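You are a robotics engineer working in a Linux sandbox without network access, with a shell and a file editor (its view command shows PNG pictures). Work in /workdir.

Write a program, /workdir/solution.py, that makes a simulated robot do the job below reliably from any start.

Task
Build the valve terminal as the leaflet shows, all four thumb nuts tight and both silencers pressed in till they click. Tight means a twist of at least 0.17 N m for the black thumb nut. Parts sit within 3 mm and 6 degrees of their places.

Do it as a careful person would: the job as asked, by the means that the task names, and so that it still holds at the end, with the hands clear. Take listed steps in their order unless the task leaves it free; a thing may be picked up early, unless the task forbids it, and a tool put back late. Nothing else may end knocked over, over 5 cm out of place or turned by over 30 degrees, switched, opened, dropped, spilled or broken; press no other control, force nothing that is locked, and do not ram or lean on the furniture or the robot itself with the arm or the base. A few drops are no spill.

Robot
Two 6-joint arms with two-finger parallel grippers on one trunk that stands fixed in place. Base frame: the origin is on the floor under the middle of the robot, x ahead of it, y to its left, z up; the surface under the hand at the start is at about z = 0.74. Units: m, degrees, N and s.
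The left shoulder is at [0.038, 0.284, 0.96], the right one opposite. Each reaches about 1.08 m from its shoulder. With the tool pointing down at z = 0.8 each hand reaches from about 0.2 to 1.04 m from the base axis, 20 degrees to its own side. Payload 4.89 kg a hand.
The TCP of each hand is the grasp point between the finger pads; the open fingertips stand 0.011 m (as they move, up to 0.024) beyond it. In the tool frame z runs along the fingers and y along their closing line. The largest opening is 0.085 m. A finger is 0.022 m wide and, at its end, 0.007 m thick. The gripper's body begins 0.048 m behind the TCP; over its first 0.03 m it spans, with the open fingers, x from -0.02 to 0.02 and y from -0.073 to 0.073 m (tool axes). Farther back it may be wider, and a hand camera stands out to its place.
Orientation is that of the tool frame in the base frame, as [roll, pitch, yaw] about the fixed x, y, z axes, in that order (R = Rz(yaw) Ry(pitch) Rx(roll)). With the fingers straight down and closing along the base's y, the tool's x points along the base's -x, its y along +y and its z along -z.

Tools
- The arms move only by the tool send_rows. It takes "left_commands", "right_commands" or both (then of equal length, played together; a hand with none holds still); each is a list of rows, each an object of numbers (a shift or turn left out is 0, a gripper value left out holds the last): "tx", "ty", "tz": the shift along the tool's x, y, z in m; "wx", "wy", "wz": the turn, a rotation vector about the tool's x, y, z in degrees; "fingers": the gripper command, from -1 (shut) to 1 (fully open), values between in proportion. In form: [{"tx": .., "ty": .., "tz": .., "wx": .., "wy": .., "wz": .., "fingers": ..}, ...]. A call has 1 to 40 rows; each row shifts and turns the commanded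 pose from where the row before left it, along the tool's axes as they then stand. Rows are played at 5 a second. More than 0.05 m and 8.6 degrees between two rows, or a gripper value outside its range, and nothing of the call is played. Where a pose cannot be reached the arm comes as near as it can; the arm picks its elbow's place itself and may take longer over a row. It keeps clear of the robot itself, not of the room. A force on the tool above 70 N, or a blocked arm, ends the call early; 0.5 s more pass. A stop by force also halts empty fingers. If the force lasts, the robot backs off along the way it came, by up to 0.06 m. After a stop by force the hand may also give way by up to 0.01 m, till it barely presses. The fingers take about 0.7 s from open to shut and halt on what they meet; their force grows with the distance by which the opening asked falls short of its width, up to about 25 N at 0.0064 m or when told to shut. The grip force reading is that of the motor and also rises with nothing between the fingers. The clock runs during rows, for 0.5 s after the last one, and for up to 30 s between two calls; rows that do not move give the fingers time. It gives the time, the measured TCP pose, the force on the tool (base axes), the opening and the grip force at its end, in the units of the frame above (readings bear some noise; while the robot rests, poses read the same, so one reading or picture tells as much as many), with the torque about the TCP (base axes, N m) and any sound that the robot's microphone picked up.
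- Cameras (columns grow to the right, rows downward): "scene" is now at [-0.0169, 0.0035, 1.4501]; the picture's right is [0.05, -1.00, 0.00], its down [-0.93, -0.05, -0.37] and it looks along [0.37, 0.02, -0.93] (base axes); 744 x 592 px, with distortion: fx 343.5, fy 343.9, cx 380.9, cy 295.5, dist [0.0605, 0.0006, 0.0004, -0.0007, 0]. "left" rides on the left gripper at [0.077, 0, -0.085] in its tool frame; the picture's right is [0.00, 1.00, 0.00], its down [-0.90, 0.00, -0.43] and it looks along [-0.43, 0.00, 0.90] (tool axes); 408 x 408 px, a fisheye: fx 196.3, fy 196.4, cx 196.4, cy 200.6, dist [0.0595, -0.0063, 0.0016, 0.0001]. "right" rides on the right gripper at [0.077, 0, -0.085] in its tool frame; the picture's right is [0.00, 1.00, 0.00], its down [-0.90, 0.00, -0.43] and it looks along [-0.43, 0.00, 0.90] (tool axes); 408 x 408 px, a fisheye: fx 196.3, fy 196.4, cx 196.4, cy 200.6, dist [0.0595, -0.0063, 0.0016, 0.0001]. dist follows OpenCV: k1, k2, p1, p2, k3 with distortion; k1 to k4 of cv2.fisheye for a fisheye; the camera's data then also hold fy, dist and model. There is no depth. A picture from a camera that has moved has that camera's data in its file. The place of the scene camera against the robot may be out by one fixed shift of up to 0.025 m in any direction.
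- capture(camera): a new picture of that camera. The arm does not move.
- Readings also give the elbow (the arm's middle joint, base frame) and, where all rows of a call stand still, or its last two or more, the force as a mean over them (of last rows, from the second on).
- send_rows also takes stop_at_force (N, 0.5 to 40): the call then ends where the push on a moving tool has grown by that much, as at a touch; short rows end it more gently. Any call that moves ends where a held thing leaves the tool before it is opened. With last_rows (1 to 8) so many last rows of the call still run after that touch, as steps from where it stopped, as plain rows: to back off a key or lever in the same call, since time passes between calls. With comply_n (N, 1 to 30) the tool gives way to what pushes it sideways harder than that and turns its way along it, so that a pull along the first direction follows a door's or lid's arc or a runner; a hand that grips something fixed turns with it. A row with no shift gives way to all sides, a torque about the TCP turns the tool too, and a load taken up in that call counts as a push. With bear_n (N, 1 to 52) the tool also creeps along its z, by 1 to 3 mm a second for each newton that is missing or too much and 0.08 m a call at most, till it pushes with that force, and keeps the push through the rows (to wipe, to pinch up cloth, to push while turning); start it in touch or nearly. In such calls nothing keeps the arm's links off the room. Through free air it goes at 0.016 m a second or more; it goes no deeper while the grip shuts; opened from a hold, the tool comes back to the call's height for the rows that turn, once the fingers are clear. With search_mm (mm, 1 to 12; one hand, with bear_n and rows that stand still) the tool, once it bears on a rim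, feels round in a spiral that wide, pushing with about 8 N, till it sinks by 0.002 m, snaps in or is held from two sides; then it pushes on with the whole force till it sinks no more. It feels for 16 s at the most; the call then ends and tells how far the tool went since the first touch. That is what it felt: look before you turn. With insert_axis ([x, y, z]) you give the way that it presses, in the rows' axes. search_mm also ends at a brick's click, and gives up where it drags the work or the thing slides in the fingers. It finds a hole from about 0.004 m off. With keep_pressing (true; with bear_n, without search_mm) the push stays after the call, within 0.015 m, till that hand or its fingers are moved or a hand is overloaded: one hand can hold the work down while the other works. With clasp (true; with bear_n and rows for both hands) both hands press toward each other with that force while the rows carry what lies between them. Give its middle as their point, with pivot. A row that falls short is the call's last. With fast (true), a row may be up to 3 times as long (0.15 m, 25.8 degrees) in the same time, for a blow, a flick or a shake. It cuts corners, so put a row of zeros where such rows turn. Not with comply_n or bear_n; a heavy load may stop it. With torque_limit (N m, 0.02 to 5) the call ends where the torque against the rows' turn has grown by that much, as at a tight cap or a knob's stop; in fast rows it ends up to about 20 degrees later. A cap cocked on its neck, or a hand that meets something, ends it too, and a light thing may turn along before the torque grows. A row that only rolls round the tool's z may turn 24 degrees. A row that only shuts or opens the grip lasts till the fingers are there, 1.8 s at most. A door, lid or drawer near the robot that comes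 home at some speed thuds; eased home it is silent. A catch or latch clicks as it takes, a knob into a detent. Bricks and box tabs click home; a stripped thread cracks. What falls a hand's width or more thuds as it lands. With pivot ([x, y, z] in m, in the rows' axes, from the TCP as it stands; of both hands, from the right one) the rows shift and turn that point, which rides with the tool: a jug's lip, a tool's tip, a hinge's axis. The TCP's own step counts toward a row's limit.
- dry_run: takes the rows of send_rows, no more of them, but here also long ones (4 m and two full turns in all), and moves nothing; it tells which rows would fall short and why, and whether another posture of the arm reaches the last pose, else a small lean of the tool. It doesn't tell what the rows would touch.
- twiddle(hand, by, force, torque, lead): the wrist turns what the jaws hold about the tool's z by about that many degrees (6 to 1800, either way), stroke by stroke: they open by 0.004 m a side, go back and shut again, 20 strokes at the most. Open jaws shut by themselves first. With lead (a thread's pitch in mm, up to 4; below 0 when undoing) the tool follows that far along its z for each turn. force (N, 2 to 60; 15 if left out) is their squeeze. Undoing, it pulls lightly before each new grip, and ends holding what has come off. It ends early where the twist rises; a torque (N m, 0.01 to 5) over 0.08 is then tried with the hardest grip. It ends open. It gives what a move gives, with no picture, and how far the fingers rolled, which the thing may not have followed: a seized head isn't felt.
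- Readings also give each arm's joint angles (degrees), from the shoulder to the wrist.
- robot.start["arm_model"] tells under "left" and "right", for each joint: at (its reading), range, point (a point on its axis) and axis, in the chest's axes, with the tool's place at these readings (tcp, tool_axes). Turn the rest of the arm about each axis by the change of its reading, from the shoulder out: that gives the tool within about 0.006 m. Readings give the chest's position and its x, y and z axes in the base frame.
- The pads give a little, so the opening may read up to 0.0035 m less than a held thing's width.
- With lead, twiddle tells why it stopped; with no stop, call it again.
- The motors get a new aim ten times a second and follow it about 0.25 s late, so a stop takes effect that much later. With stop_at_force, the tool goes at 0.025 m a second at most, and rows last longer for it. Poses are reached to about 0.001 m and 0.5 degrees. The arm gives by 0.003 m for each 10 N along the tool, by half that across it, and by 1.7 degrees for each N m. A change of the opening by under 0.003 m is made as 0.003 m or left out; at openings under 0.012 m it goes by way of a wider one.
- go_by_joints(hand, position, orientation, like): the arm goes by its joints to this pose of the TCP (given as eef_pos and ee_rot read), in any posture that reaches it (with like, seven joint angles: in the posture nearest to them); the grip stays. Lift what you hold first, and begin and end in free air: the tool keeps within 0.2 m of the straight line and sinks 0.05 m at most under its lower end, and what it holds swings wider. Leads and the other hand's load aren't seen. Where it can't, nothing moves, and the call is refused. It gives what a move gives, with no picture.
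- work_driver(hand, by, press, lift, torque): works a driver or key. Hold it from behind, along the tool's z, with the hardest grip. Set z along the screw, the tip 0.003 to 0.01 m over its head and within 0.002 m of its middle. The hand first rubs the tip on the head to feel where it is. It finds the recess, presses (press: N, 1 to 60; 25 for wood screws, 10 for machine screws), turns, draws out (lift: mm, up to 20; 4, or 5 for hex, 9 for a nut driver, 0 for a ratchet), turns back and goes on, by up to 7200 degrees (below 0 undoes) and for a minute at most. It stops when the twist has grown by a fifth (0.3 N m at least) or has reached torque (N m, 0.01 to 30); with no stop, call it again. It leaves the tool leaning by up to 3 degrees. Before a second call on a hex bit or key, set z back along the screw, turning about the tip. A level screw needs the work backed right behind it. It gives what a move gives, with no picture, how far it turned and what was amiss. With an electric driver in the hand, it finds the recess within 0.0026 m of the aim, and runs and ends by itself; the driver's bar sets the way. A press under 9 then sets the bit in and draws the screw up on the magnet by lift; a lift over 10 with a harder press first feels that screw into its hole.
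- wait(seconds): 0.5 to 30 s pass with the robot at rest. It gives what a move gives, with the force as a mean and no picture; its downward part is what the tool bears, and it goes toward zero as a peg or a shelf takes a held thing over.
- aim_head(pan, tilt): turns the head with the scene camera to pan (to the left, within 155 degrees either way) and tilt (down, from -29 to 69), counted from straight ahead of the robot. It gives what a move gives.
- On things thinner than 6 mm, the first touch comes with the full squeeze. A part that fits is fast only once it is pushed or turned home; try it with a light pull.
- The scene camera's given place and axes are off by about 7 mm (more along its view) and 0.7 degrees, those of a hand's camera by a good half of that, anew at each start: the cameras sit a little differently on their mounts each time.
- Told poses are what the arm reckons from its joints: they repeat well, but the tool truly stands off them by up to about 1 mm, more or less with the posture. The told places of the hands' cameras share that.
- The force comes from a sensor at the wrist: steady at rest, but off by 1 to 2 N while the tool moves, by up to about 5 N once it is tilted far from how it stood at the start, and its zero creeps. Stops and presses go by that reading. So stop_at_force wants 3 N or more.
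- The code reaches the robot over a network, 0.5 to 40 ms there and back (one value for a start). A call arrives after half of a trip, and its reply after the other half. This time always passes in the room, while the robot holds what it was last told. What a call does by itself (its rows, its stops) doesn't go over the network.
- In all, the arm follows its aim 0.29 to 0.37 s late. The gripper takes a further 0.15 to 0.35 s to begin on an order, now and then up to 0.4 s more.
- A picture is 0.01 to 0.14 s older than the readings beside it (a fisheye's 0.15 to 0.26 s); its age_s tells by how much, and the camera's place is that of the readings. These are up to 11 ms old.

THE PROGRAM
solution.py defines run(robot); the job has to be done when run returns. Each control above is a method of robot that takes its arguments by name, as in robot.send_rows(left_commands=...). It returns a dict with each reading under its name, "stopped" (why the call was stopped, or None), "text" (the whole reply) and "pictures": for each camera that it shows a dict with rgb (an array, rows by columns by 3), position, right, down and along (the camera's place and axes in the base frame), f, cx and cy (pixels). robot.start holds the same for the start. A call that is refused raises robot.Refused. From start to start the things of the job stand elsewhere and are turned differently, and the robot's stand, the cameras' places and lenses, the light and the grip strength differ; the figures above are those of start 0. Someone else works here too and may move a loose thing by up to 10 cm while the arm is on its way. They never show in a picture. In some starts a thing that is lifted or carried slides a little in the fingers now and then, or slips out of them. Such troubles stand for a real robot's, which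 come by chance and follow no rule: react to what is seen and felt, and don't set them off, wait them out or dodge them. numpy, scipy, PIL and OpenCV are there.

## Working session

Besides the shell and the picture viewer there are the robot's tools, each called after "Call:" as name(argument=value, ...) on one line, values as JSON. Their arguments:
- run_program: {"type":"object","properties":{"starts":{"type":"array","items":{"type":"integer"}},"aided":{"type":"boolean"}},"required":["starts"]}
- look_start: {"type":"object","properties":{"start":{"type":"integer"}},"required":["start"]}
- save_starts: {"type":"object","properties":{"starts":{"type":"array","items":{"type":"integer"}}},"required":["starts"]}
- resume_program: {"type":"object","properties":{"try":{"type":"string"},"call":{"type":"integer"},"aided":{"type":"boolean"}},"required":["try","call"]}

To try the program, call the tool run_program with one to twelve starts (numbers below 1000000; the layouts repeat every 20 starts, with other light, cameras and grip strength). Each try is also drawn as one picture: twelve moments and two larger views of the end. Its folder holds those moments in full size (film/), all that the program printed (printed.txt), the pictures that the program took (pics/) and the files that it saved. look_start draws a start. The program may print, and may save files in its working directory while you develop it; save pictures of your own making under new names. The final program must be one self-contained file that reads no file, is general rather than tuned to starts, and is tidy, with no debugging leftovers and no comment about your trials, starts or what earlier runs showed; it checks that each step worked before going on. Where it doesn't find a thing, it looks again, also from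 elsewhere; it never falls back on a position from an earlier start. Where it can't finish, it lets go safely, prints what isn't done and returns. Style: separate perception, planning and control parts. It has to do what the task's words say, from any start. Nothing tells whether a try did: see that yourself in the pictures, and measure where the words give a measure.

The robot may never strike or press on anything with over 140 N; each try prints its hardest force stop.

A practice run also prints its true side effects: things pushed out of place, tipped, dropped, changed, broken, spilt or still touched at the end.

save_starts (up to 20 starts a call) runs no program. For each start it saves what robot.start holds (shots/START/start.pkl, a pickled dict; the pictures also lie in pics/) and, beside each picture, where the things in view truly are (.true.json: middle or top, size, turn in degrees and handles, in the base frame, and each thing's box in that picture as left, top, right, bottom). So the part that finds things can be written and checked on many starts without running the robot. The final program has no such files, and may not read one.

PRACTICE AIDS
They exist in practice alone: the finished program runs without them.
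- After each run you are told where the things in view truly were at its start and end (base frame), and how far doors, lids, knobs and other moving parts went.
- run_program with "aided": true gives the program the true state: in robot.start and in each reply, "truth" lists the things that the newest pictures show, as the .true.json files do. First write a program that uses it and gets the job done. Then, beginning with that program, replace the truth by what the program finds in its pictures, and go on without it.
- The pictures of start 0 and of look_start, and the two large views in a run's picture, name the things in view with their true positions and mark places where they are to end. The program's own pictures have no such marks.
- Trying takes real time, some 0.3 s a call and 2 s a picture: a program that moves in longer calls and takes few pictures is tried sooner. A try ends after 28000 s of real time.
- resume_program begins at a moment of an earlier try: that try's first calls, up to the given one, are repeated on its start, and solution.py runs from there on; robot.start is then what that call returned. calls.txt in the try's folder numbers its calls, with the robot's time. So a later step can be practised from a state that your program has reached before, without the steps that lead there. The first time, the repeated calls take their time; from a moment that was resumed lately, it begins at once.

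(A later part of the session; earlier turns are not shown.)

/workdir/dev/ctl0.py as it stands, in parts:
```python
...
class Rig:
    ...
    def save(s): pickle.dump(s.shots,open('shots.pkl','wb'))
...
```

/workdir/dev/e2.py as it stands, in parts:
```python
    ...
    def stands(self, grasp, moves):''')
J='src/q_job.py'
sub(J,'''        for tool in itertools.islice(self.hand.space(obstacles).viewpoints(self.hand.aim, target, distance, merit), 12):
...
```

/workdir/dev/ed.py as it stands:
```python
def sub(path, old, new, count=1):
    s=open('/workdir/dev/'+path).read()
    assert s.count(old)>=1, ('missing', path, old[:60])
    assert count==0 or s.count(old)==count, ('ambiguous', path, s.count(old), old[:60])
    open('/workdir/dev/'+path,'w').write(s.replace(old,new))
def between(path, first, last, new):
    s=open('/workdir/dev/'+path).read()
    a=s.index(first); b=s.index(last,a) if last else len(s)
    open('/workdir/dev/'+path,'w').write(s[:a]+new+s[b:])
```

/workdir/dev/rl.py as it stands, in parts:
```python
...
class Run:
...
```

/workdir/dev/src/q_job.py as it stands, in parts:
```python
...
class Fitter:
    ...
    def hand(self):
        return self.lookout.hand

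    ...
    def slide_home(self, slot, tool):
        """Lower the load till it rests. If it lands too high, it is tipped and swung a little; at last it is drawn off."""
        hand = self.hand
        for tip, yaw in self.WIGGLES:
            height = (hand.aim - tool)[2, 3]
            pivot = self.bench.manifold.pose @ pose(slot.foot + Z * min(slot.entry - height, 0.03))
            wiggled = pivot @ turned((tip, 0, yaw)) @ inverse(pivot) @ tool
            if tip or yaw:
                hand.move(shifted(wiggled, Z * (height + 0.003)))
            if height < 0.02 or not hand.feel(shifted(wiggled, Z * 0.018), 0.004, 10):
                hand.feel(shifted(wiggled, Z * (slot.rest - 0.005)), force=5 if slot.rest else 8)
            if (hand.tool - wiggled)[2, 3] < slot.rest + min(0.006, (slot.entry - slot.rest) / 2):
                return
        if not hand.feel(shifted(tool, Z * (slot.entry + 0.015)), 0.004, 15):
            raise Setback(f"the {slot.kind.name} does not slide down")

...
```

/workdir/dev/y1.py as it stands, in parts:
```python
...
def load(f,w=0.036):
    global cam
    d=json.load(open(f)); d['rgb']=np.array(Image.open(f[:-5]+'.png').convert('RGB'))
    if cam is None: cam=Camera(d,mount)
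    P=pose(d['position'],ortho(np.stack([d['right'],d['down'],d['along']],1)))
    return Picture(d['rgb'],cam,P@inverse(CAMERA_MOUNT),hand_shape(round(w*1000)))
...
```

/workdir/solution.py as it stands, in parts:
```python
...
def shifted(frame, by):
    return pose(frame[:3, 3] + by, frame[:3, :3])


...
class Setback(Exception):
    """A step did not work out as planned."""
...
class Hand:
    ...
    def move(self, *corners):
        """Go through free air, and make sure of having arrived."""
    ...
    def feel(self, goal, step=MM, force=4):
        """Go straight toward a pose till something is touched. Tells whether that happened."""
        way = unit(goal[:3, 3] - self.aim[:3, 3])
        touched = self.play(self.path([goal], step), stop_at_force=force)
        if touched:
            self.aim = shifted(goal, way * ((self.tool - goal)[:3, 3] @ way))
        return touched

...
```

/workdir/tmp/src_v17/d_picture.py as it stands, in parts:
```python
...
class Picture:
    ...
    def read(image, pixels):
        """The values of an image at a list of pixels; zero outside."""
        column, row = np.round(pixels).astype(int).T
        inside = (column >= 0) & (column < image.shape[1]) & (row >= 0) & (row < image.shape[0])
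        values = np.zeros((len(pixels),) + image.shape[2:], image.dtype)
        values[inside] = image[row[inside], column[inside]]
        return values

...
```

```bash
cd /workdir; for s in 1 2 3 7 9 12; do echo "--- $s"; grep -E "SETBACK|END|limit 0.2|bear|NO PLAN|hindrance|regain" runs/022_start$s/log.txt | cut -c1-110; done
```

```text
--- 1
 167  233.5 p31  SETBACK the green valve slipped out of the fingers
 458  659.3 p75  SETBACK the coil slipped out of the fingers
 759 1107.0 p99      roll 78: 20 True limit 0.27 F [0.5, -0.6, -0.7] w 0.0243 23.1
 766 1116.3 p99      roll 78: 22 True limit 0.27 F [-0.5, 0.6, 0.3] w 0.0243 22.7
 864 1281.8 p106     roll 120: 66 True limit 0.27 F [0.0, -1.2, -1.0] w 0.0243 22.0
 871 1290.3 p106     roll 120: 6 True limit 0.27 F [0.9, -0.5, -0.9] w 0.0239 23.2
 970 1452.2 p113     roll 120: 26 True limit 0.27 F [0.6, -0.6, -0.6] w 0.0243 22.7
 977 1462.2 p113     roll 120: 28 True limit 0.27 F [1.1, -1.2, -1.1] w 0.0239 23.3
1073 1627.1 p120     roll 120: 33 True limit 0.27 F [-0.9, 1.3, 0.0] w 0.0243 23.1
1080 1635.4 p120     roll 120: 5 True limit 0.27 F [-0.9, 0.7, -0.8] w 0.0243 22.7
1140 1720.0 p129     bear 20 snaps 1 z 0.8712 F [-4.0, 1.9, 19.8]
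1195 1791.0 p136     bear 20 snaps 1 z 0.8712 F [-5.2, 2.1, 20.5]
1203 1802.2 p136 END real 1659 cpu 152 MB 313
--- 2
 602  910.8 p79      roll 84: 42 True limit 0.27 F [-0.1, -1.3, 0.6] w 0.0244 26.6
 609  919.6 p79      roll 84: 12 True limit 0.27 F [0.7, -0.9, -0.7] w 0.0244 26.5
 709 1088.5 p86      roll 120: 16 True limit 0.27 F [1.2, -1.0, -1.1] w 0.0244 26.6
 716 1098.0 p86      roll 120: 16 True limit 0.27 F [1.6, -0.1, -1.1] w 0.0244 26.9
 821 1274.1 p95      roll 120: 32 True limit 0.27 F [1.0, -0.6, -1.3] w 0.0244 26.9
 828 1282.4 p95      roll 120: 4 True limit 0.27 F [1.0, 0.0, -0.8] w 0.0239 26.5
 931 1458.8 p102     roll 120: 19 True limit 0.27 F [-1.9, 0.3, 1.0] w 0.0244 27.0
 937 1467.2 p102     roll 120: 21 True limit 0.27 F [0.1, 0.5, -0.3] w 0.0244 27.1
 989 1545.1 p109     bear 20 snaps 1 z 0.8718 F [-2.8, 3.5, 19.5]
1053 1638.6 p118     bear 20 snaps 1 z 0.8714 F [-4.6, -1.4, 18.8]
1061 1649.8 p118 END real 1567 cpu 158 MB 313
--- 3
 554  826.3 p71      roll 84: 22 True limit 0.27 F [0.8, -0.6, -0.2] w 0.024 35.5
 561  834.3 p71      roll 84: 1 True limit 0.27 F [-1.3, 0.6, 0.8] w 0.0244 36.0
 658  998.4 p78      roll 120: 10 True limit 0.27 F [-0.7, -0.7, 0.0] w 0.0248 35.9
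 665 1006.8 p78      roll 120: 4 True limit 0.27 F [-0.3, -1.0, -0.2] w 0.024 36.1
 765 1177.6 p85      roll 120: 20 True limit 0.27 F [0.8, -0.3, 0.5] w 0.024 36.1
 772 1186.2 p85      roll 120: 3 True limit 0.27 F [2.0, 0.9, 0.5] w 0.0248 35.8
 911 1410.7 p97      roll 120: 19 True limit 0.27 F [2.4, 1.3, 0.3] w 0.024 35.6
 918 1418.7 p97      roll 120: 1 True limit 0.27 F [0.3, 0.4, 0.2] w 0.0248 36.6
 972 1490.9 p106     bear 20 snaps 1 z 0.8708 F [-3.2, -2.1, 20.3]
1019 1549.1 p113     bear 20 snaps 1 z 0.8710 F [-3.4, -2.1, 18.7]
1027 1560.9 p113 END real 1472 cpu 119 MB 313
--- 7
 287  407.5 p49  SETBACK the coil slipped out of the fingers
 621  883.4 p79      roll 78: 23 True limit 0.27 F [0.7, -0.2, -0.1] w 0.024 39.1
 628  891.4 p79      roll 78: 1 True limit 0.27 F [0.0, -0.4, 0.4] w 0.0244 39.7
 728 1060.6 p86      roll 120: 28 True limit 0.27 F [0.5, -1.8, 0.7] w 0.024 40.3
 735 1068.7 p86      roll 120: 3 True limit 0.27 F [-0.9, -1.0, 0.9] w 0.024 40.1
 831 1232.0 p93      roll 120: 46 True limit 0.27 F [-2.3, 0.7, 2.4] w 0.024 39.6
 838 1241.3 p93      roll 120: 19 True limit 0.27 F [0.0, -0.3, 0.5] w 0.024 40.1
 938 1412.2 p100     roll 120: 27 True limit 0.27 F [0.7, -0.7, 0.7] w 0.024 39.8
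 945 1420.5 p100     roll 120: 6 True limit 0.27 F [0.8, -1.1, 1.0] w 0.0244 39.8
 991 1481.5 p107     bear 20 snaps 1 z 0.8708 F [-3.7, 2.6, 20.4]
1044 1549.3 p114     bear 20 snaps 1 z 0.8704 F [-3.4, 2.2, 18.8]
1052 1560.9 p114 END real 1543 cpu 147 MB 313
--- 9
 654  953.9 p81      roll 72: 28 True limit 0.27 F [-0.6, 1.3, 1.2] w 0.0247 43.0
 661  962.2 p81      roll 72: 1 True limit 0.27 F [0.0, 0.5, 0.2] w 0.0247 42.8
 757 1122.1 p88      roll 120: 41 True limit 0.27 F [0.0, 0.2, 0.0] w 0.0239 42.5
 764 1130.5 p88      roll 120: 2 True limit 0.27 F [-1.0, -0.4, 1.4] w 0.0247 42.7
 873 1311.1 p97      roll 120: 34 True limit 0.27 F [1.2, -0.1, 0.0] w 0.0247 42.9
 880 1319.3 p97      roll 120: 3 True limit 0.27 F [2.0, -1.0, -0.3] w 0.0247 42.8
1011 1536.4 p109     roll 120: 20 True limit 0.27 F [0.6, -0.5, 0.0] w 0.0247 43.2
1018 1544.6 p109     roll 120: 7 True limit 0.27 F [0.7, 1.4, 1.2] w 0.0239 42.7
1072 1619.4 p118     bear 20 snaps 1 z 0.8707 F [-2.6, 3.2, 20.4]
1124 1684.0 p125     bear 20 snaps 1 z 0.8708 F [-2.9, 3.0, 20.2]
1132 1695.5 p125 END real 1585 cpu 147 MB 313
--- 12
 721 1124.2 p90      roll 78: 21 True limit 0.27 F [1.7, -0.1, 0.5] w 0.0243 20.1
 728 1133.8 p90      roll 78: 21 True limit 0.27 F [0.7, 0.5, 0.3] w 0.0243 20.3
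 820 1296.7 p97      roll 120: 20 True limit 0.27 F [0.7, 0.7, 0.4] w 0.0243 20.4
 827 1306.5 p97      roll 120: 21 True limit 0.27 F [-0.1, 1.6, 1.4] w 0.0243 19.9
 931 1481.8 p104     roll 120: 25 True limit 0.27 F [-0.4, 0.9, 2.3] w 0.0243 20.1
 936 1496.2 p104     roll 120: 120 False limit 0.27 F [0.6, -0.4, 0.6] w 0.0243 19.5
 943 1509.2 p104     roll 120: 60 True limit 0.24 F [0.4, 1.4, 1.6] w 0.0243 20.2
1115 1725.7 p114     roll 120: 17 True limit 0.27 F [0.7, -1.7, 1.2] w 0.024 20.0
1122 1735.3 p114     roll 120: 20 True limit 0.27 F [0.6, -1.3, 0.3] w 0.0243 20.1
1217 1877.1 p128     bear 20 snaps 1 z 0.8712 F [-2.5, -4.6, 19.6]
1287 1982.9 p137     bear 20 snaps 1 z 0.8711 F [-1.8, 3.9, 19.5]
1295 1995.3 p137 END real 1756 cpu 165 MB 313
```

```bash
cd /workdir/dev; cat rl.py; ls ../runs/022_start8/pics | sed -n '195,215p'; sed -n '880,905p' ../runs/022_start8/calls.txt | cut -c1-260
```

```text
exec(open('lab.py').read())
K={k.name:k for k in KINDS}
class Run:
    def __init__(s,name):
        s.dir=glob.glob(f'/workdir/runs/{name}*')[0]; s.S=pickle.load(open(s.dir+'/shots.pkl','rb')); s.cams={}
        for x in s.S:
            if x['cam'] not in s.cams: s.cams[x['cam']]=Camera(x,np.eye(4) if x['cam']=='scene' else CAMERA_MOUNT)
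            if 'mount' in x: s.cams[x['cam']].mount=x['mount']
    def pic(s,i):
        x=s.S[i]; h=x['cam']
        if h=='scene': return Picture(x['rgb'],s.cams[h],pose(x['position'],ortho(np.stack([x['right'],x['down'],x['along']],1))))
        return Picture(x['rgb'],s.cams[h],tool_of(x['read'],h),hand_shape(round((x['load'][3] if 'load' in x else x['read'][h+'_width'])*1000)))
    def truth(s,i,word,near):
        T=[t for t in s.S[i]['truth'] if word in t['name']]
        return min(T,key=lambda t:np.linalg.norm(np.array(t['centre'])-near)) if T else None
285_right.json
285_right.png
290_right.json
290_right.png
299_right.json
299_right.png
304_right.json
304_right.png
309_right.json
309_right.png
316_right.json
316_right.png
327_right.json
327_right.png
332_right.json
332_right.png
343_right.json
343_right.png
348_right.json
348_right.png
352_right.json
880 1327.9 s send_rows
881 1331.3 s send_rows
882 1332.1 s send_rows
883 1333.1 s wait
884 1334.4 s send_rows
885 1335.6 s send_rows
886 1337.8 s send_rows
887 1337.9 s dry_run
888 1341.9 s send_rows
889 1342.9 s wait
890 1344.2 s send_rows
891 1345.2 s wait
892 1345.2 s capture
893 1346.7 s send_rows
894 1347.9 s send_rows
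895 1349.0 s wait
896 1349.0 s capture
897 1350.5 s send_rows
898 1353.1 s send_rows
899 1355.1 s send_rows
900 1356.7 s send_rows
901 1358.2 s send_rows
902 1359.2 s wait
903 1359.2 s capture
904 1360.0 s dry_run
905 1366.0 s send_rows
```

```bash
cd /workdir/dev; cat > /tmp/q1.py <<'E'
exec(open('rl.py').read())
r=Run('022_start8')
ims=[cv2.resize(r.S[i]['rgb'],None,fx=1.3,fy=1.3) for i in (100,101,102,103,140,141)]
from PIL import Image
Image.fromarray(np.vstack([np.hstack(ims[:3]),np.hstack(ims[3:])])).save('../tmp/a.png')
for i in (100,101,102,103):
    x=r.S[i]; print(i,x['read']['right_eef_pos'],x['read']['right_width'],x['read']['right_grasp_force'],[ (t['name'],t['centre'],t['tilt']) for t in x['truth'] if 'nut' in t['name']])
E
OMP_NUM_THREADS=1 python /tmp/q1.py
```

```text
Traceback (most recent call last):
  File "/tmp/q1.py", line 1, in <module>
    exec(open('rl.py').read())
    ~~~~^^^^^^^^^^^^^^^^^^^^^^
  File "<string>", line 1, in <module>
  File "<string>", line 4, in <module>
ModuleNotFoundError: No module named 'viz'
```

View /workdir/tmp/a.png

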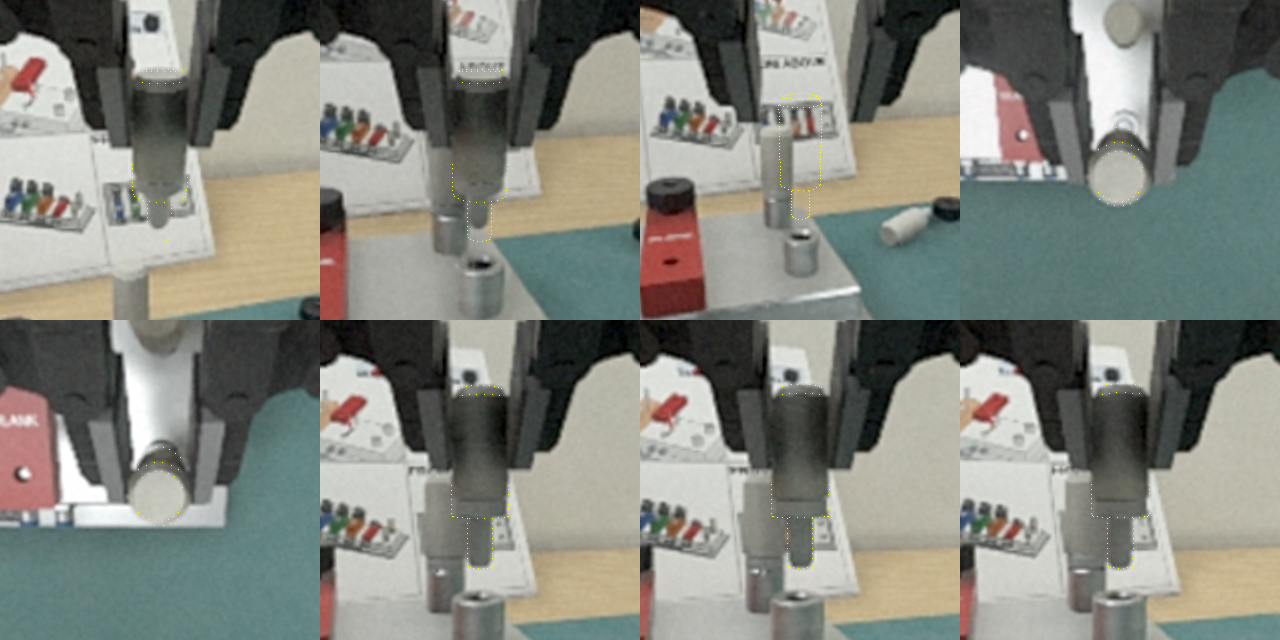

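```bash
cd /workdir/dev; cp /tmp/q1.py q1.py; OMP_NUM_THREADS=1 python q1.py
```

```text
100 [0.6041, -0.3192, 0.8448] 0.036 0.0 [('black thumb nut', [0.458, 0.032, 0.813], 0), ('black thumb nut', [0.614, 0.017, 0.857], 0), ('black thumb nut', [0.604, -0.319, 0.759], 0), ('black thumb nut', [0.562, 0.022, 0.857], 0)]
101 [0.5094, 0.0273, 0.9118] 0.024 33.2 [('black thumb nut', [0.458, 0.032, 0.813], 0), ('black thumb nut', [0.614, 0.017, 0.857], 0), ('black thumb nut', [0.509, 0.027, 0.931], 1), ('black thumb nut', [0.562, 0.022, 0.857], 0)]
102 [0.5108, 0.027, 0.9021] 0.024 33.8 [('black thumb nut', [0.458, 0.032, 0.813], 0), ('black thumb nut', [0.614, 0.017, 0.857], 0), ('black thumb nut', [0.511, 0.027, 0.921], 1), ('black thumb nut', [0.562, 0.022, 0.857], 0)]
103 [0.5107, 0.027, 0.9461] 0.0337 0.2 [('black thumb nut', [0.458, 0.032, 0.813], 0), ('black thumb nut', [0.614, 0.017, 0.857], 0), ('black thumb nut', [0.443, -0.086, 0.765], 90), ('black thumb nut', [0.562, 0.022, 0.857], 0)]
```

View /workdir/tmp/a.png

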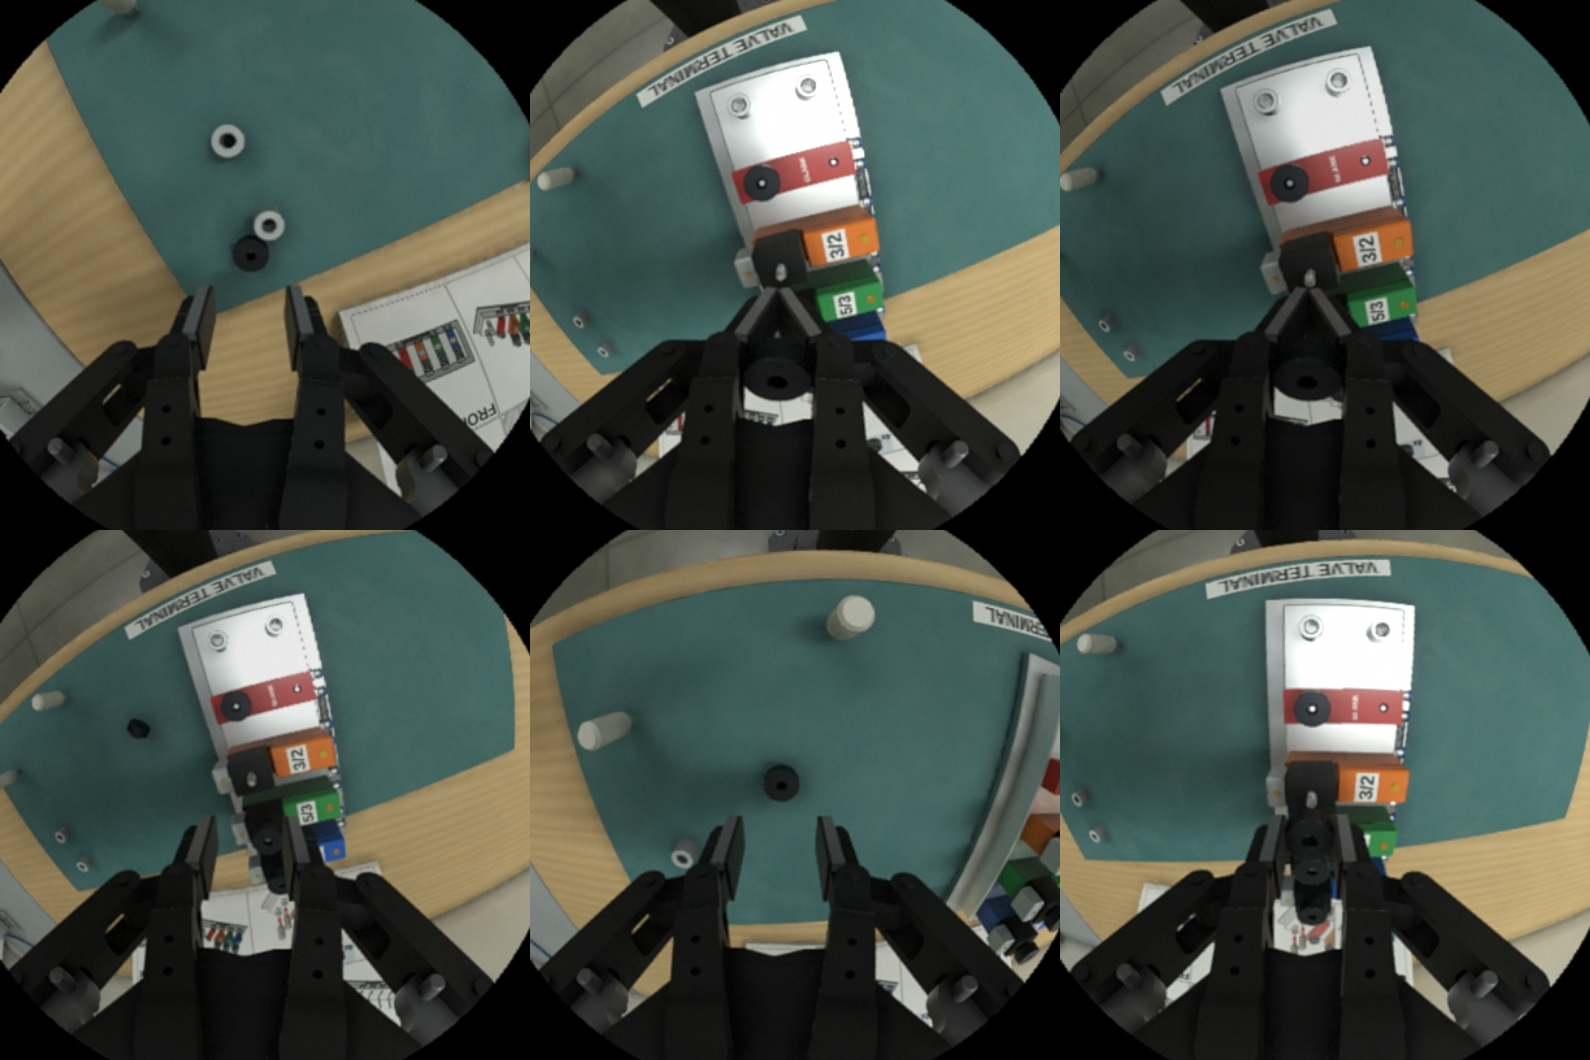

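```bash
cd /workdir/dev; cat > q1.py <<'E'
import pickle,glob,re,numpy as np
for d in sorted(glob.glob('/workdir/runs/02[02]_start*')):
    try: S=pickle.load(open(d+'/shots.pkl','rb'))
    except Exception as e: print(d,e); continue
    out=[]
    for i,x in enumerate(S):
        if 'load' in x: out.append(f"{x['load'][0][:3]}{x['read'][x['cam']+'_grasp_force']:.0f}")
    print(d[-10:],' '.join(out))
E
python q1.py; cd ../runs; for d in 020_start* 022_start*; do awk -v d=$d '/feel/{l=$0; f=1; next} /track/{if(f && l ~ /False/) print d, l; f=0; next} /==|set down|SETBACK/{f=0}' $d/log.txt; done | cut -c1-150
```

```text
020_start1 
20_start12 
020_start2 
020_start3 
020_start7 
020_start8 
020_start9 
022_start1 blu22 blu23 gre23 gre23 ora23 ora23 red23 red24 coi23 coi23 coi23 coi23 coi23 coi23 thu22 thu23 thu23 thu22 thu23 thu22 thu23 thu23 sil23 sil23 sil23 sil23
22_start12 blu19 blu20 gre20 gre20 ora20 ora20 red20 red20 coi20 coi20 coi20 coi20 coi21 coi20 thu20 thu20 thu20 thu20 thu20 thu20 thu20 thu19 sil20 sil20 sil20 sil20
022_start2 blu26 blu27 gre27 gre26 ora27 ora26 red27 red27 coi27 coi27 coi27 coi27 coi26 coi27 thu27 thu27 thu27 thu26 thu27 thu27 thu27 thu27 sil27 sil27 sil26 sil26
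022_start3 blu36 blu36 gre36 gre36 ora36 ora36 red36 red36 coi36 coi36 coi36 coi36 coi36 coi36 thu36 thu36 thu35 thu36 thu36 thu36 thu36 thu36 sil36 sil36 sil36 sil36
022_start7 blu40 blu40 gre40 gre40 ora40 ora40 red40 red40 coi40 coi40 coi40 coi39 coi40 coi39 thu40 thu40 thu40 thu40 thu40 thu40 thu40 thu40 sil40 sil40 sil40 sil40
022_start8 blu44 blu44 gre44 gre44 ora44 ora44 red44 red44 coi44 coi44 coi44 coi44 coi44 coi44 thu44 thu43 thu44 thu44 thu44 thu44 thu33 thu34 thu44 thu44 sil44 sil44 sil43 sil44
022_start9 blu43 blu43 gre42 gre43 ora42 ora43 red43 red43 coi43 coi43 coi43 coi42 coi43 coi42 thu42 thu43 thu43 thu43 thu43 thu43 thu43 thu43 sil43 sil42 sil43 sil43
022_start8  899 1355.1 p102     feel False short [0.2 0.  0.7] F [0.2, 0.8, 2.7]
```

```bash
cd /workdir/dev; cp -r src ../tmp/src_v18; python - <<'E'
from ed import *
sub('src/q_job.py','''            if height < 0.02 or not hand.feel(shifted(wiggled, Z * 0.018), 0.004, 10):
                hand.feel(shifted(wiggled, Z * (slot.rest - 0.005)), force=5 if slot.rest else 8)
''','''            if not (height > 0.02 and hand.feel(shifted(wiggled, Z * 0.018), 0.004, 10)
                    or hand.feel(shifted(wiggled, Z * (slot.rest - 0.005)), force=5 if slot.rest else 8)):
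                hand.move(shifted(tool, Z * (slot.entry + 0.015)))
                raise Setback(f"the {slot.kind.name} comes to rest on nothing")
''')
E
sed -n '/def slide_home/,/does not slide down/p' src/q_job.py; cat src/*.py devlog.py > ../solution.py; python -m py_compile ../solution.py
```

```text
    def slide_home(self, slot, tool):
        """Lower the load till it rests. If it lands too high, it is tipped and swung a little; at last it is drawn off."""
        hand = self.hand
        for tip, yaw in self.WIGGLES:
            height = (hand.aim - tool)[2, 3]
            pivot = self.bench.manifold.pose @ pose(slot.foot + Z * min(slot.entry - height, 0.03))
            wiggled = pivot @ turned((tip, 0, yaw)) @ inverse(pivot) @ tool
            if tip or yaw:
                hand.move(shifted(wiggled, Z * (height + 0.003)))
            if not (height > 0.02 and hand.feel(shifted(wiggled, Z * 0.018), 0.004, 10)
                    or hand.feel(shifted(wiggled, Z * (slot.rest - 0.005)), force=5 if slot.rest else 8)):
                hand.move(shifted(tool, Z * (slot.entry + 0.015)))
                raise Setback(f"the {slot.kind.name} comes to rest on nothing")
            if (hand.tool - wiggled)[2, 3] < slot.rest + min(0.006, (slot.entry - slot.rest) / 2):
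                return
        if not hand.feel(shifted(tool, Z * (slot.entry + 0.015)), 0.004, 15):
            raise Setback(f"the {slot.kind.name} does not slide down")
```

Call:
run_program(starts=[0,10,11,13,14,15,16], aided=true)

```text
start 0: the program ran to its end; ended at 1759 s after 1142 calls; force stops 0; side effects: none; picture: runs/023_start0/film.png
truly, at the start (base frame, m): valve manifold middle [0.374, 0.023, 0.806], turned -37.0 degrees; blue valve middle [0.351, 0.46, 0.753], turned 27.0 degrees; solenoid coil middle [0.294, 0.363, 0.767], turned -72.0 degrees; green valve middle [0.424, 0.233, 0.774], turned -21.0 degrees; solenoid coil middle [0.351, 0.307, 0.767], turned -71.0 degrees; orange valve middle [0.518, 0.449, 0.77], turned -41.0 degrees; solenoid coil middle [0.339, 0.258, 0.767], turned 92.0 degrees; red blanking plate middle [0.391, -0.342, 0.76], turned -95.0 degrees; black thumb nut middle [0.284, -0.185, 0.759], turned -81.0 degrees; black thumb nut middle [0.237, -0.151, 0.759], turned -178.0 degrees; black thumb nut middle [0.244, -0.265, 0.759], turned 146.0 degrees; black thumb nut middle [0.482, -0.229, 0.759], turned -90.0 degrees; white silencer middle [0.552, -0.222, 0.767], turned 72.0 degrees; white silencer middle [0.288, -0.343, 0.779], turned -33.0 degrees; valve terminal leaflet middle [0.738, -0.016, 0.873], turned -90.0 degrees; valve terminal board middle [0.383, 0.03, 0.755], turned -90.0 degrees
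truly, at the end (base frame, m): valve manifold middle [0.375, 0.023, 0.806], turned -37.0 degrees; blue valve middle [0.293, 0.086, 0.812], turned -37.0 degrees; solenoid coil middle [0.394, 0.048, 0.835], turned -37.0 degrees; green valve middle [0.334, 0.055, 0.812], turned -38.0 degrees; solenoid coil middle [0.353, 0.08, 0.835], turned -37.0 degrees; orange valve middle [0.374, 0.023, 0.812], turned -37.0 degrees; solenoid coil middle [0.311, 0.11, 0.835], turned -37.0 degrees; red blanking plate middle [0.417, -0.008, 0.798], turned -37.0 degrees; black thumb nut middle [0.348, 0.074, 0.857], turned -101.0 degrees; black thumb nut middle [0.307, 0.105, 0.857], turned 166.0 degrees; black thumb nut middle [0.39, 0.042, 0.857], turned 137.0 degrees; black thumb nut middle [0.431, 0.011, 0.813], turned -113.0 degrees; white silencer middle [0.478, -0.023, 0.82], turned 83.0 degrees; white silencer middle [0.448, -0.063, 0.82], turned -33.0 degrees
thumb nut on the green valve: the thumb nut slipped out of the fingers
The valve terminal is built.

start 10: the program ran to its end; ended at 1657 s after 1051 calls; force stops 0; side effects: none; picture: runs/023_start10/film.png
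truly, at the start (base frame, m): valve manifold middle [0.736, -0.053, 0.806], turned -89.0 degrees; blue valve middle [0.601, 0.074, 0.774], turned -129.0 degrees; solenoid coil middle [0.658, 0.313, 0.767], turned 68.0 degrees; green valve middle [0.752, 0.157, 0.774], turned -93.0 degrees; solenoid coil middle [0.827, 0.114, 0.767], turned 3.0 degrees; orange valve middle [0.759, 0.311, 0.774], turned -148.0 degrees; solenoid coil middle [0.572, 0.339, 0.767], turned -167.0 degrees; red blanking plate middle [0.828, -0.443, 0.76], turned 102.0 degrees; black thumb nut middle [0.535, -0.252, 0.759], turned 136.0 degrees; black thumb nut middle [0.842, -0.357, 0.759], turned -16.0 degrees; black thumb nut middle [0.556, -0.161, 0.759], turned 153.0 degrees; black thumb nut middle [0.785, -0.316, 0.759], turned 68.0 degrees; white silencer middle [0.613, -0.068, 0.779], turned -153.0 degrees; white silencer middle [0.855, -0.183, 0.767], turned 37.0 degrees; valve terminal board middle [0.686, -0.054, 0.755], turned -89.0 degrees
truly, at the end (base frame, m): valve manifold middle [0.736, -0.054, 0.806], turned -89.0 degrees; blue valve middle [0.734, 0.051, 0.812], turned -89.0 degrees; solenoid coil middle [0.766, -0.002, 0.835], turned -89.0 degrees; green valve middle [0.736, -0.002, 0.812], turned -89.0 degrees; solenoid coil middle [0.765, 0.05, 0.835], turned -89.0 degrees; orange valve middle [0.737, -0.054, 0.812], turned -89.0 degrees; solenoid coil middle [0.768, -0.054, 0.835], turned -89.0 degrees; red blanking plate middle [0.737, -0.106, 0.798], turned -89.0 degrees; black thumb nut middle [0.759, -0.001, 0.857], turned 116.0 degrees; black thumb nut middle [0.76, -0.053, 0.857], turned -33.0 degrees; black thumb nut middle [0.758, 0.051, 0.857],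 turned 124.0 degrees; black thumb nut middle [0.761, -0.105, 0.813], turned 13.0 degrees; white silencer middle [0.713, -0.164, 0.82], turned -157.0 degrees; white silencer middle [0.763, -0.163, 0.82], turned 32.0 degrees
The valve terminal is built.

start 11: the program ran to its end; ended at 1792 s after 1117 calls; force stops 0; side effects: none; picture: runs/023_start11/film.png
truly, at the start (base frame, m): valve manifold middle [0.662, 0.079, 0.806], turned 84.0 degrees; blue valve middle [0.58, 0.333, 0.774], turned -22.0 degrees; solenoid coil middle [0.553, 0.141, 0.767], turned -174.0 degrees; green valve middle [0.466, 0.278, 0.774], turned 74.0 degrees; solenoid coil middle [0.642, 0.501, 0.767], turned 71.0 degrees; orange valve middle [0.723, 0.435, 0.774], turned 86.0 degrees; solenoid coil middle [0.467, 0.129, 0.767], turned 3.0 degrees; red blanking plate middle [0.559, -0.267, 0.76], turned -36.0 degrees; black thumb nut middle [0.704, -0.131, 0.759], turned -25.0 degrees; black thumb nut middle [0.756, -0.254, 0.752], turned -90.0 degrees; black thumb nut middle [0.728, -0.195, 0.759], turned -66.0 degrees; black thumb nut middle [0.442, -0.226, 0.759], turned 163.0 degrees; white silencer middle [0.459, -0.115, 0.779], turned -28.0 degrees; white silencer middle [0.583, -0.131, 0.779], turned -112.0 degrees; valve terminal board middle [0.586, 0.105, 0.755], turned -90.0 degrees
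truly, at the end (base frame, m): valve manifold middle [0.663, 0.079, 0.806], turned 84.0 degrees; blue valve middle [0.653, -0.025, 0.812], turned 84.0 degrees; solenoid coil middle [0.622, -0.022, 0.835], turned 85.0 degrees; green valve middle [0.657, 0.028, 0.812], turned 84.0 degrees; solenoid coil middle [0.632, 0.083, 0.835], turned 84.0 degrees; orange valve middle [0.663, 0.079, 0.812], turned 84.0 degrees; solenoid coil middle [0.627, 0.031, 0.835], turned 84.0 degrees; red blanking plate middle [0.668, 0.131, 0.798], turned 84.0 degrees; black thumb nut middle [0.644, 0.133, 0.813], turned -52.0 degrees; black thumb nut middle [0.634, 0.03, 0.857], turned 112.0 degrees; black thumb nut middle [0.629, -0.022, 0.857], turned -89.0 degrees; black thumb nut middle [0.639, 0.081, 0.857], turned 140.0 degrees; white silencer middle [0.698, 0.186, 0.82], turned -24.0 degrees; white silencer middle [0.649, 0.191, 0.82], turned -108.0 degrees
The valve terminal is built.

start 13: the program ran to its end; ended at 1626 s after 1041 calls; force stops 0; side effects: none; picture: runs/023_start13/film.png
truly, at the start (base frame, m): valve manifold middle [0.745, 0.017, 0.806], turned -89.0 degrees; blue valve middle [0.602, 0.075, 0.774], turned -87.0 degrees; solenoid coil middle [0.668, 0.3, 0.767], turned 114.0 degrees; green valve middle [0.843, 0.127, 0.774], turned 7.0 degrees; solenoid coil middle [0.863, 0.313, 0.763], turned 102.0 degrees; orange valve middle [0.726, 0.398, 0.774], turned 68.0 degrees; solenoid coil middle [0.593, 0.281, 0.767], turned -55.0 degrees; red blanking plate middle [0.559, -0.229, 0.76], turned 155.0 degrees; black thumb nut middle [0.644, 0.006, 0.759], turned -174.0 degrees; black thumb nut middle [0.677, -0.36, 0.759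], turned -94.0 degrees; black thumb nut middle [0.574, -0.107, 0.759], turned 118.0 degrees; black thumb nut middle [0.638, -0.037, 0.759], turned 7.0 degrees; white silencer middle [0.739, -0.34, 0.779], turned -84.0 degrees; white silencer middle [0.821, -0.338, 0.779], turned 68.0 degrees; valve terminal board middle [0.695, 0.016, 0.755], turned -89.0 degrees
truly, at the end (base frame, m): valve manifold middle [0.745, 0.017, 0.806], turned -89.0 degrees; blue valve middle [0.744, 0.12, 0.812], turned -89.0 degrees; solenoid coil middle [0.775, 0.122, 0.835], turned -89.0 degrees; green valve middle [0.744, 0.069, 0.812], turned -89.0 degrees; solenoid coil middle [0.775, 0.069, 0.835], turned -89.0 degrees; orange valve middle [0.745, 0.017, 0.812], turned -89.0 degrees; solenoid coil middle [0.777, 0.017, 0.835], turned -89.0 degrees; red blanking plate middle [0.747, -0.035, 0.798], turned -89.0 degrees; black thumb nut middle [0.767, 0.121, 0.857], turned 172.0 degrees; black thumb nut middle [0.769, 0.017, 0.857], turned -103.0 degrees; black thumb nut middle [0.768, 0.069, 0.857], turned 102.0 degrees; black thumb nut middle [0.77, -0.035, 0.813], turned -10.0 degrees; white silencer middle [0.722, -0.094, 0.82], turned -84.0 degrees; white silencer middle [0.772, -0.093, 0.82], turned 80.0 degrees
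The valve terminal is built.

start 14: the program ran to its end; ended at 1759 s after 1134 calls; force stops 0; side effects: none; picture: runs/023_start14/film.png
truly, at the start (base frame, m): valve manifold middle [0.475, -0.092, 0.806], turned 176.0 degrees; blue valve middle [0.581, 0.41, 0.753], turned -86.0 degrees; solenoid coil middle [0.316, 0.203, 0.767], turned 36.0 degrees; green valve middle [0.553, 0.139, 0.774], turned 91.0 degrees; solenoid coil middle [0.345, 0.069, 0.767], turned -24.0 degrees; orange valve middle [0.565, 0.082, 0.774], turned 70.0 degrees; solenoid coil middle [0.374, 0.136, 0.767], turned 54.0 degrees; red blanking plate middle [0.445, 0.038, 0.76], turned 77.0 degrees; black thumb nut middle [0.511, -0.427, 0.759], turned 133.0 degrees; black thumb nut middle [0.327, -0.328, 0.759], turned 109.0 degrees; black thumb nut middle [0.566, -0.269, 0.759], turned 111.0 degrees; black thumb nut middle [0.523, -0.332, 0.759], turned 174.0 degrees; white silencer middle [0.503, -0.231, 0.779], turned 70.0 degrees; white silencer middle [0.581, -0.422, 0.779], turned 161.0 degrees; valve terminal leaflet middle [0.785, -0.014, 0.873], turned -91.0 degrees; valve terminal board middle [0.46, -0.034, 0.755], turned -90.0 degrees
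truly, at the end (base frame, m): valve manifold middle [0.475, -0.092, 0.806], turned 176.0 degrees; blue valve middle [0.579, -0.1, 0.812], turned 175.0 degrees; solenoid coil middle [0.473, -0.122, 0.835], turned 175.0 degrees; green valve middle [0.527, -0.096, 0.812], turned 175.0 degrees; solenoid coil middle [0.577, -0.131, 0.835], turned 176.0 degrees; orange valve middle [0.475, -0.092, 0.812], turned 175.0 degrees; solenoid coil middle [0.525, -0.126, 0.835], turned 175.0 degrees; red blanking plate middle [0.423, -0.088, 0.798], turned 176.0 degrees; black thumb nut middle [0.473, -0.116, 0.857], turned 112.0 degrees; black thumb nut middle [0.525, -0.12, 0.857], turned 94.0 degrees; black thumb nut middle [0.421, -0.111, 0.813], turned 98.0 degrees; black thumb nut middle [0.577, -0.124, 0.857], turned 147.0 degrees; white silencer middle [0.363, -0.108, 0.82], turned 77.0 degrees; white silencer middle [0.367, -0.058, 0.82], turned 169.0 degrees
The valve terminal is built.

start 15: the program ran to its end; ended at 1865 s after 1181 calls; force stops 0; side effects: none; picture: runs/023_start15/film.png
truly, at the start (base frame, m): valve manifold middle [0.433, 0.03, 0.806], turned -90.0 degrees; blue valve middle [0.54, 0.414, 0.774], turned -72.0 degrees; solenoid coil middle [0.323, 0.103, 0.767], turned 45.0 degrees; green valve middle [0.444, 0.217, 0.774], turned 84.0 degrees; solenoid coil middle [0.345, 0.244, 0.767], turned 100.0 degrees; orange valve middle [0.392, 0.467, 0.759], turned -157.0 degrees; solenoid coil middle [0.564, 0.224, 0.76], turned -79.0 degrees; red blanking plate middle [0.424, -0.214, 0.76], turned 33.0 degrees; black thumb nut middle [0.491, -0.321, 0.759], turned -166.0 degrees; black thumb nut middle [0.354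, -0.179, 0.759], turned 107.0 degrees; black thumb nut middle [0.434, -0.382, 0.75], turned -71.0 degrees; black thumb nut middle [0.529, -0.172, 0.759], turned 22.0 degrees; white silencer middle [0.337, -0.038, 0.779], turned -105.0 degrees; white silencer middle [0.257, -0.337, 0.779], turned -78.0 degrees; valve terminal board middle [0.383, 0.03, 0.755], turned -90.0 degrees; valve terminal leaflet middle [0.73, 0.08, 0.873], turned -91.0 degrees
truly, at the end (base frame, m): valve manifold middle [0.433, 0.03, 0.806], turned -90.0 degrees; blue valve middle [0.434, 0.134, 0.812], turned -90.0 degrees; solenoid coil middle [0.465, 0.134, 0.835], turned -90.0 degrees; green valve middle [0.434, 0.082, 0.812], turned -90.0 degrees; solenoid coil middle [0.464, 0.082, 0.835], turned -90.0 degrees; orange valve middle [0.434, 0.03, 0.812], turned -90.0 degrees; solenoid coil middle [0.465, 0.03, 0.835], turned -90.0 degrees; red blanking plate middle [0.433, -0.021, 0.798], turned -90.0 degrees; black thumb nut middle [0.457, 0.082, 0.857], turned 174.0 degrees; black thumb nut middle [0.457, 0.134, 0.857], turned 98.0 degrees; black thumb nut middle [0.457, 0.03, 0.857], turned -83.0 degrees; black thumb nut middle [0.457, -0.022, 0.813], turned 46.0 degrees; white silencer middle [0.458, -0.08, 0.82], turned -108.0 degrees; white silencer middle [0.408, -0.08, 0.82], turned -78.0 degrees
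The valve terminal is built.

start 16: the program ran to its end; ended at 1785 s after 1147 calls; force stops 0; side effects: none; picture: runs/023_start16/film.png
truly, at the start (base frame, m): valve manifold middle [0.708, 0.023, 0.806], turned 89.0 degrees; blue valve middle [0.598, 0.472, 0.774], turned -149.0 degrees; solenoid coil middle [0.512, 0.439, 0.767], turned 14.0 degrees; green valve middle [0.687, 0.261, 0.774], turned -83.0 degrees; solenoid coil middle [0.707, 0.426, 0.767], turned -161.0 degrees; orange valve middle [0.555, 0.226, 0.774], turned -80.0 degrees; solenoid coil middle [0.64, 0.353, 0.767], turned 90.0 degrees; red blanking plate middle [0.533, 0.135, 0.76], turned -113.0 degrees; black thumb nut middle [0.496, -0.141, 0.759], turned -80.0 degrees; black thumb nut middle [0.7, -0.285, 0.759], turned 90.0 degrees; black thumb nut middle [0.564, -0.303, 0.759], turned -77.0 degrees; black thumb nut middle [0.595, -0.194, 0.759], turned -52.0 degrees; white silencer middle [0.492, -0.056, 0.779], turned 107.0 degrees; white silencer middle [0.705, -0.177, 0.779], turned -44.0 degrees; valve terminal board middle [0.649, 0.087, 0.755], turned -89.0 degrees
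truly, at the end (base frame, m): valve manifold middle [0.709, 0.024, 0.806], turned 89.0 degrees; blue valve middle [0.706, -0.079, 0.812], turned 89.0 degrees; solenoid coil middle [0.678, 0.025, 0.835], turned 89.0 degrees; green valve middle [0.707, -0.027, 0.812], turned 89.0 degrees; solenoid coil middle [0.676, -0.027, 0.835], turned 89.0 degrees; orange valve middle [0.709, 0.025, 0.812], turned 89.0 degrees; solenoid coil middle [0.676, -0.078, 0.835], turned 89.0 degrees; red blanking plate middle [0.71, 0.077, 0.798], turned 89.0 degrees; black thumb nut middle [0.683, -0.079, 0.857], turned -108.0 degrees; black thumb nut middle [0.684, -0.027, 0.857], turned 78.0 degrees; black thumb nut middle [0.685, 0.025, 0.857], turned -91.0 degrees; black thumb nut middle [0.686, 0.077, 0.813], turned -86.0 degrees; white silencer middle [0.686, 0.135, 0.82], turned 96.0 degrees; white silencer middle [0.736, 0.134, 0.82], turned -31.0 degrees
red plate: the red plate slipped out of the fingers
red plate: the red plate slipped out of the fingers
The valve terminal is built.
```

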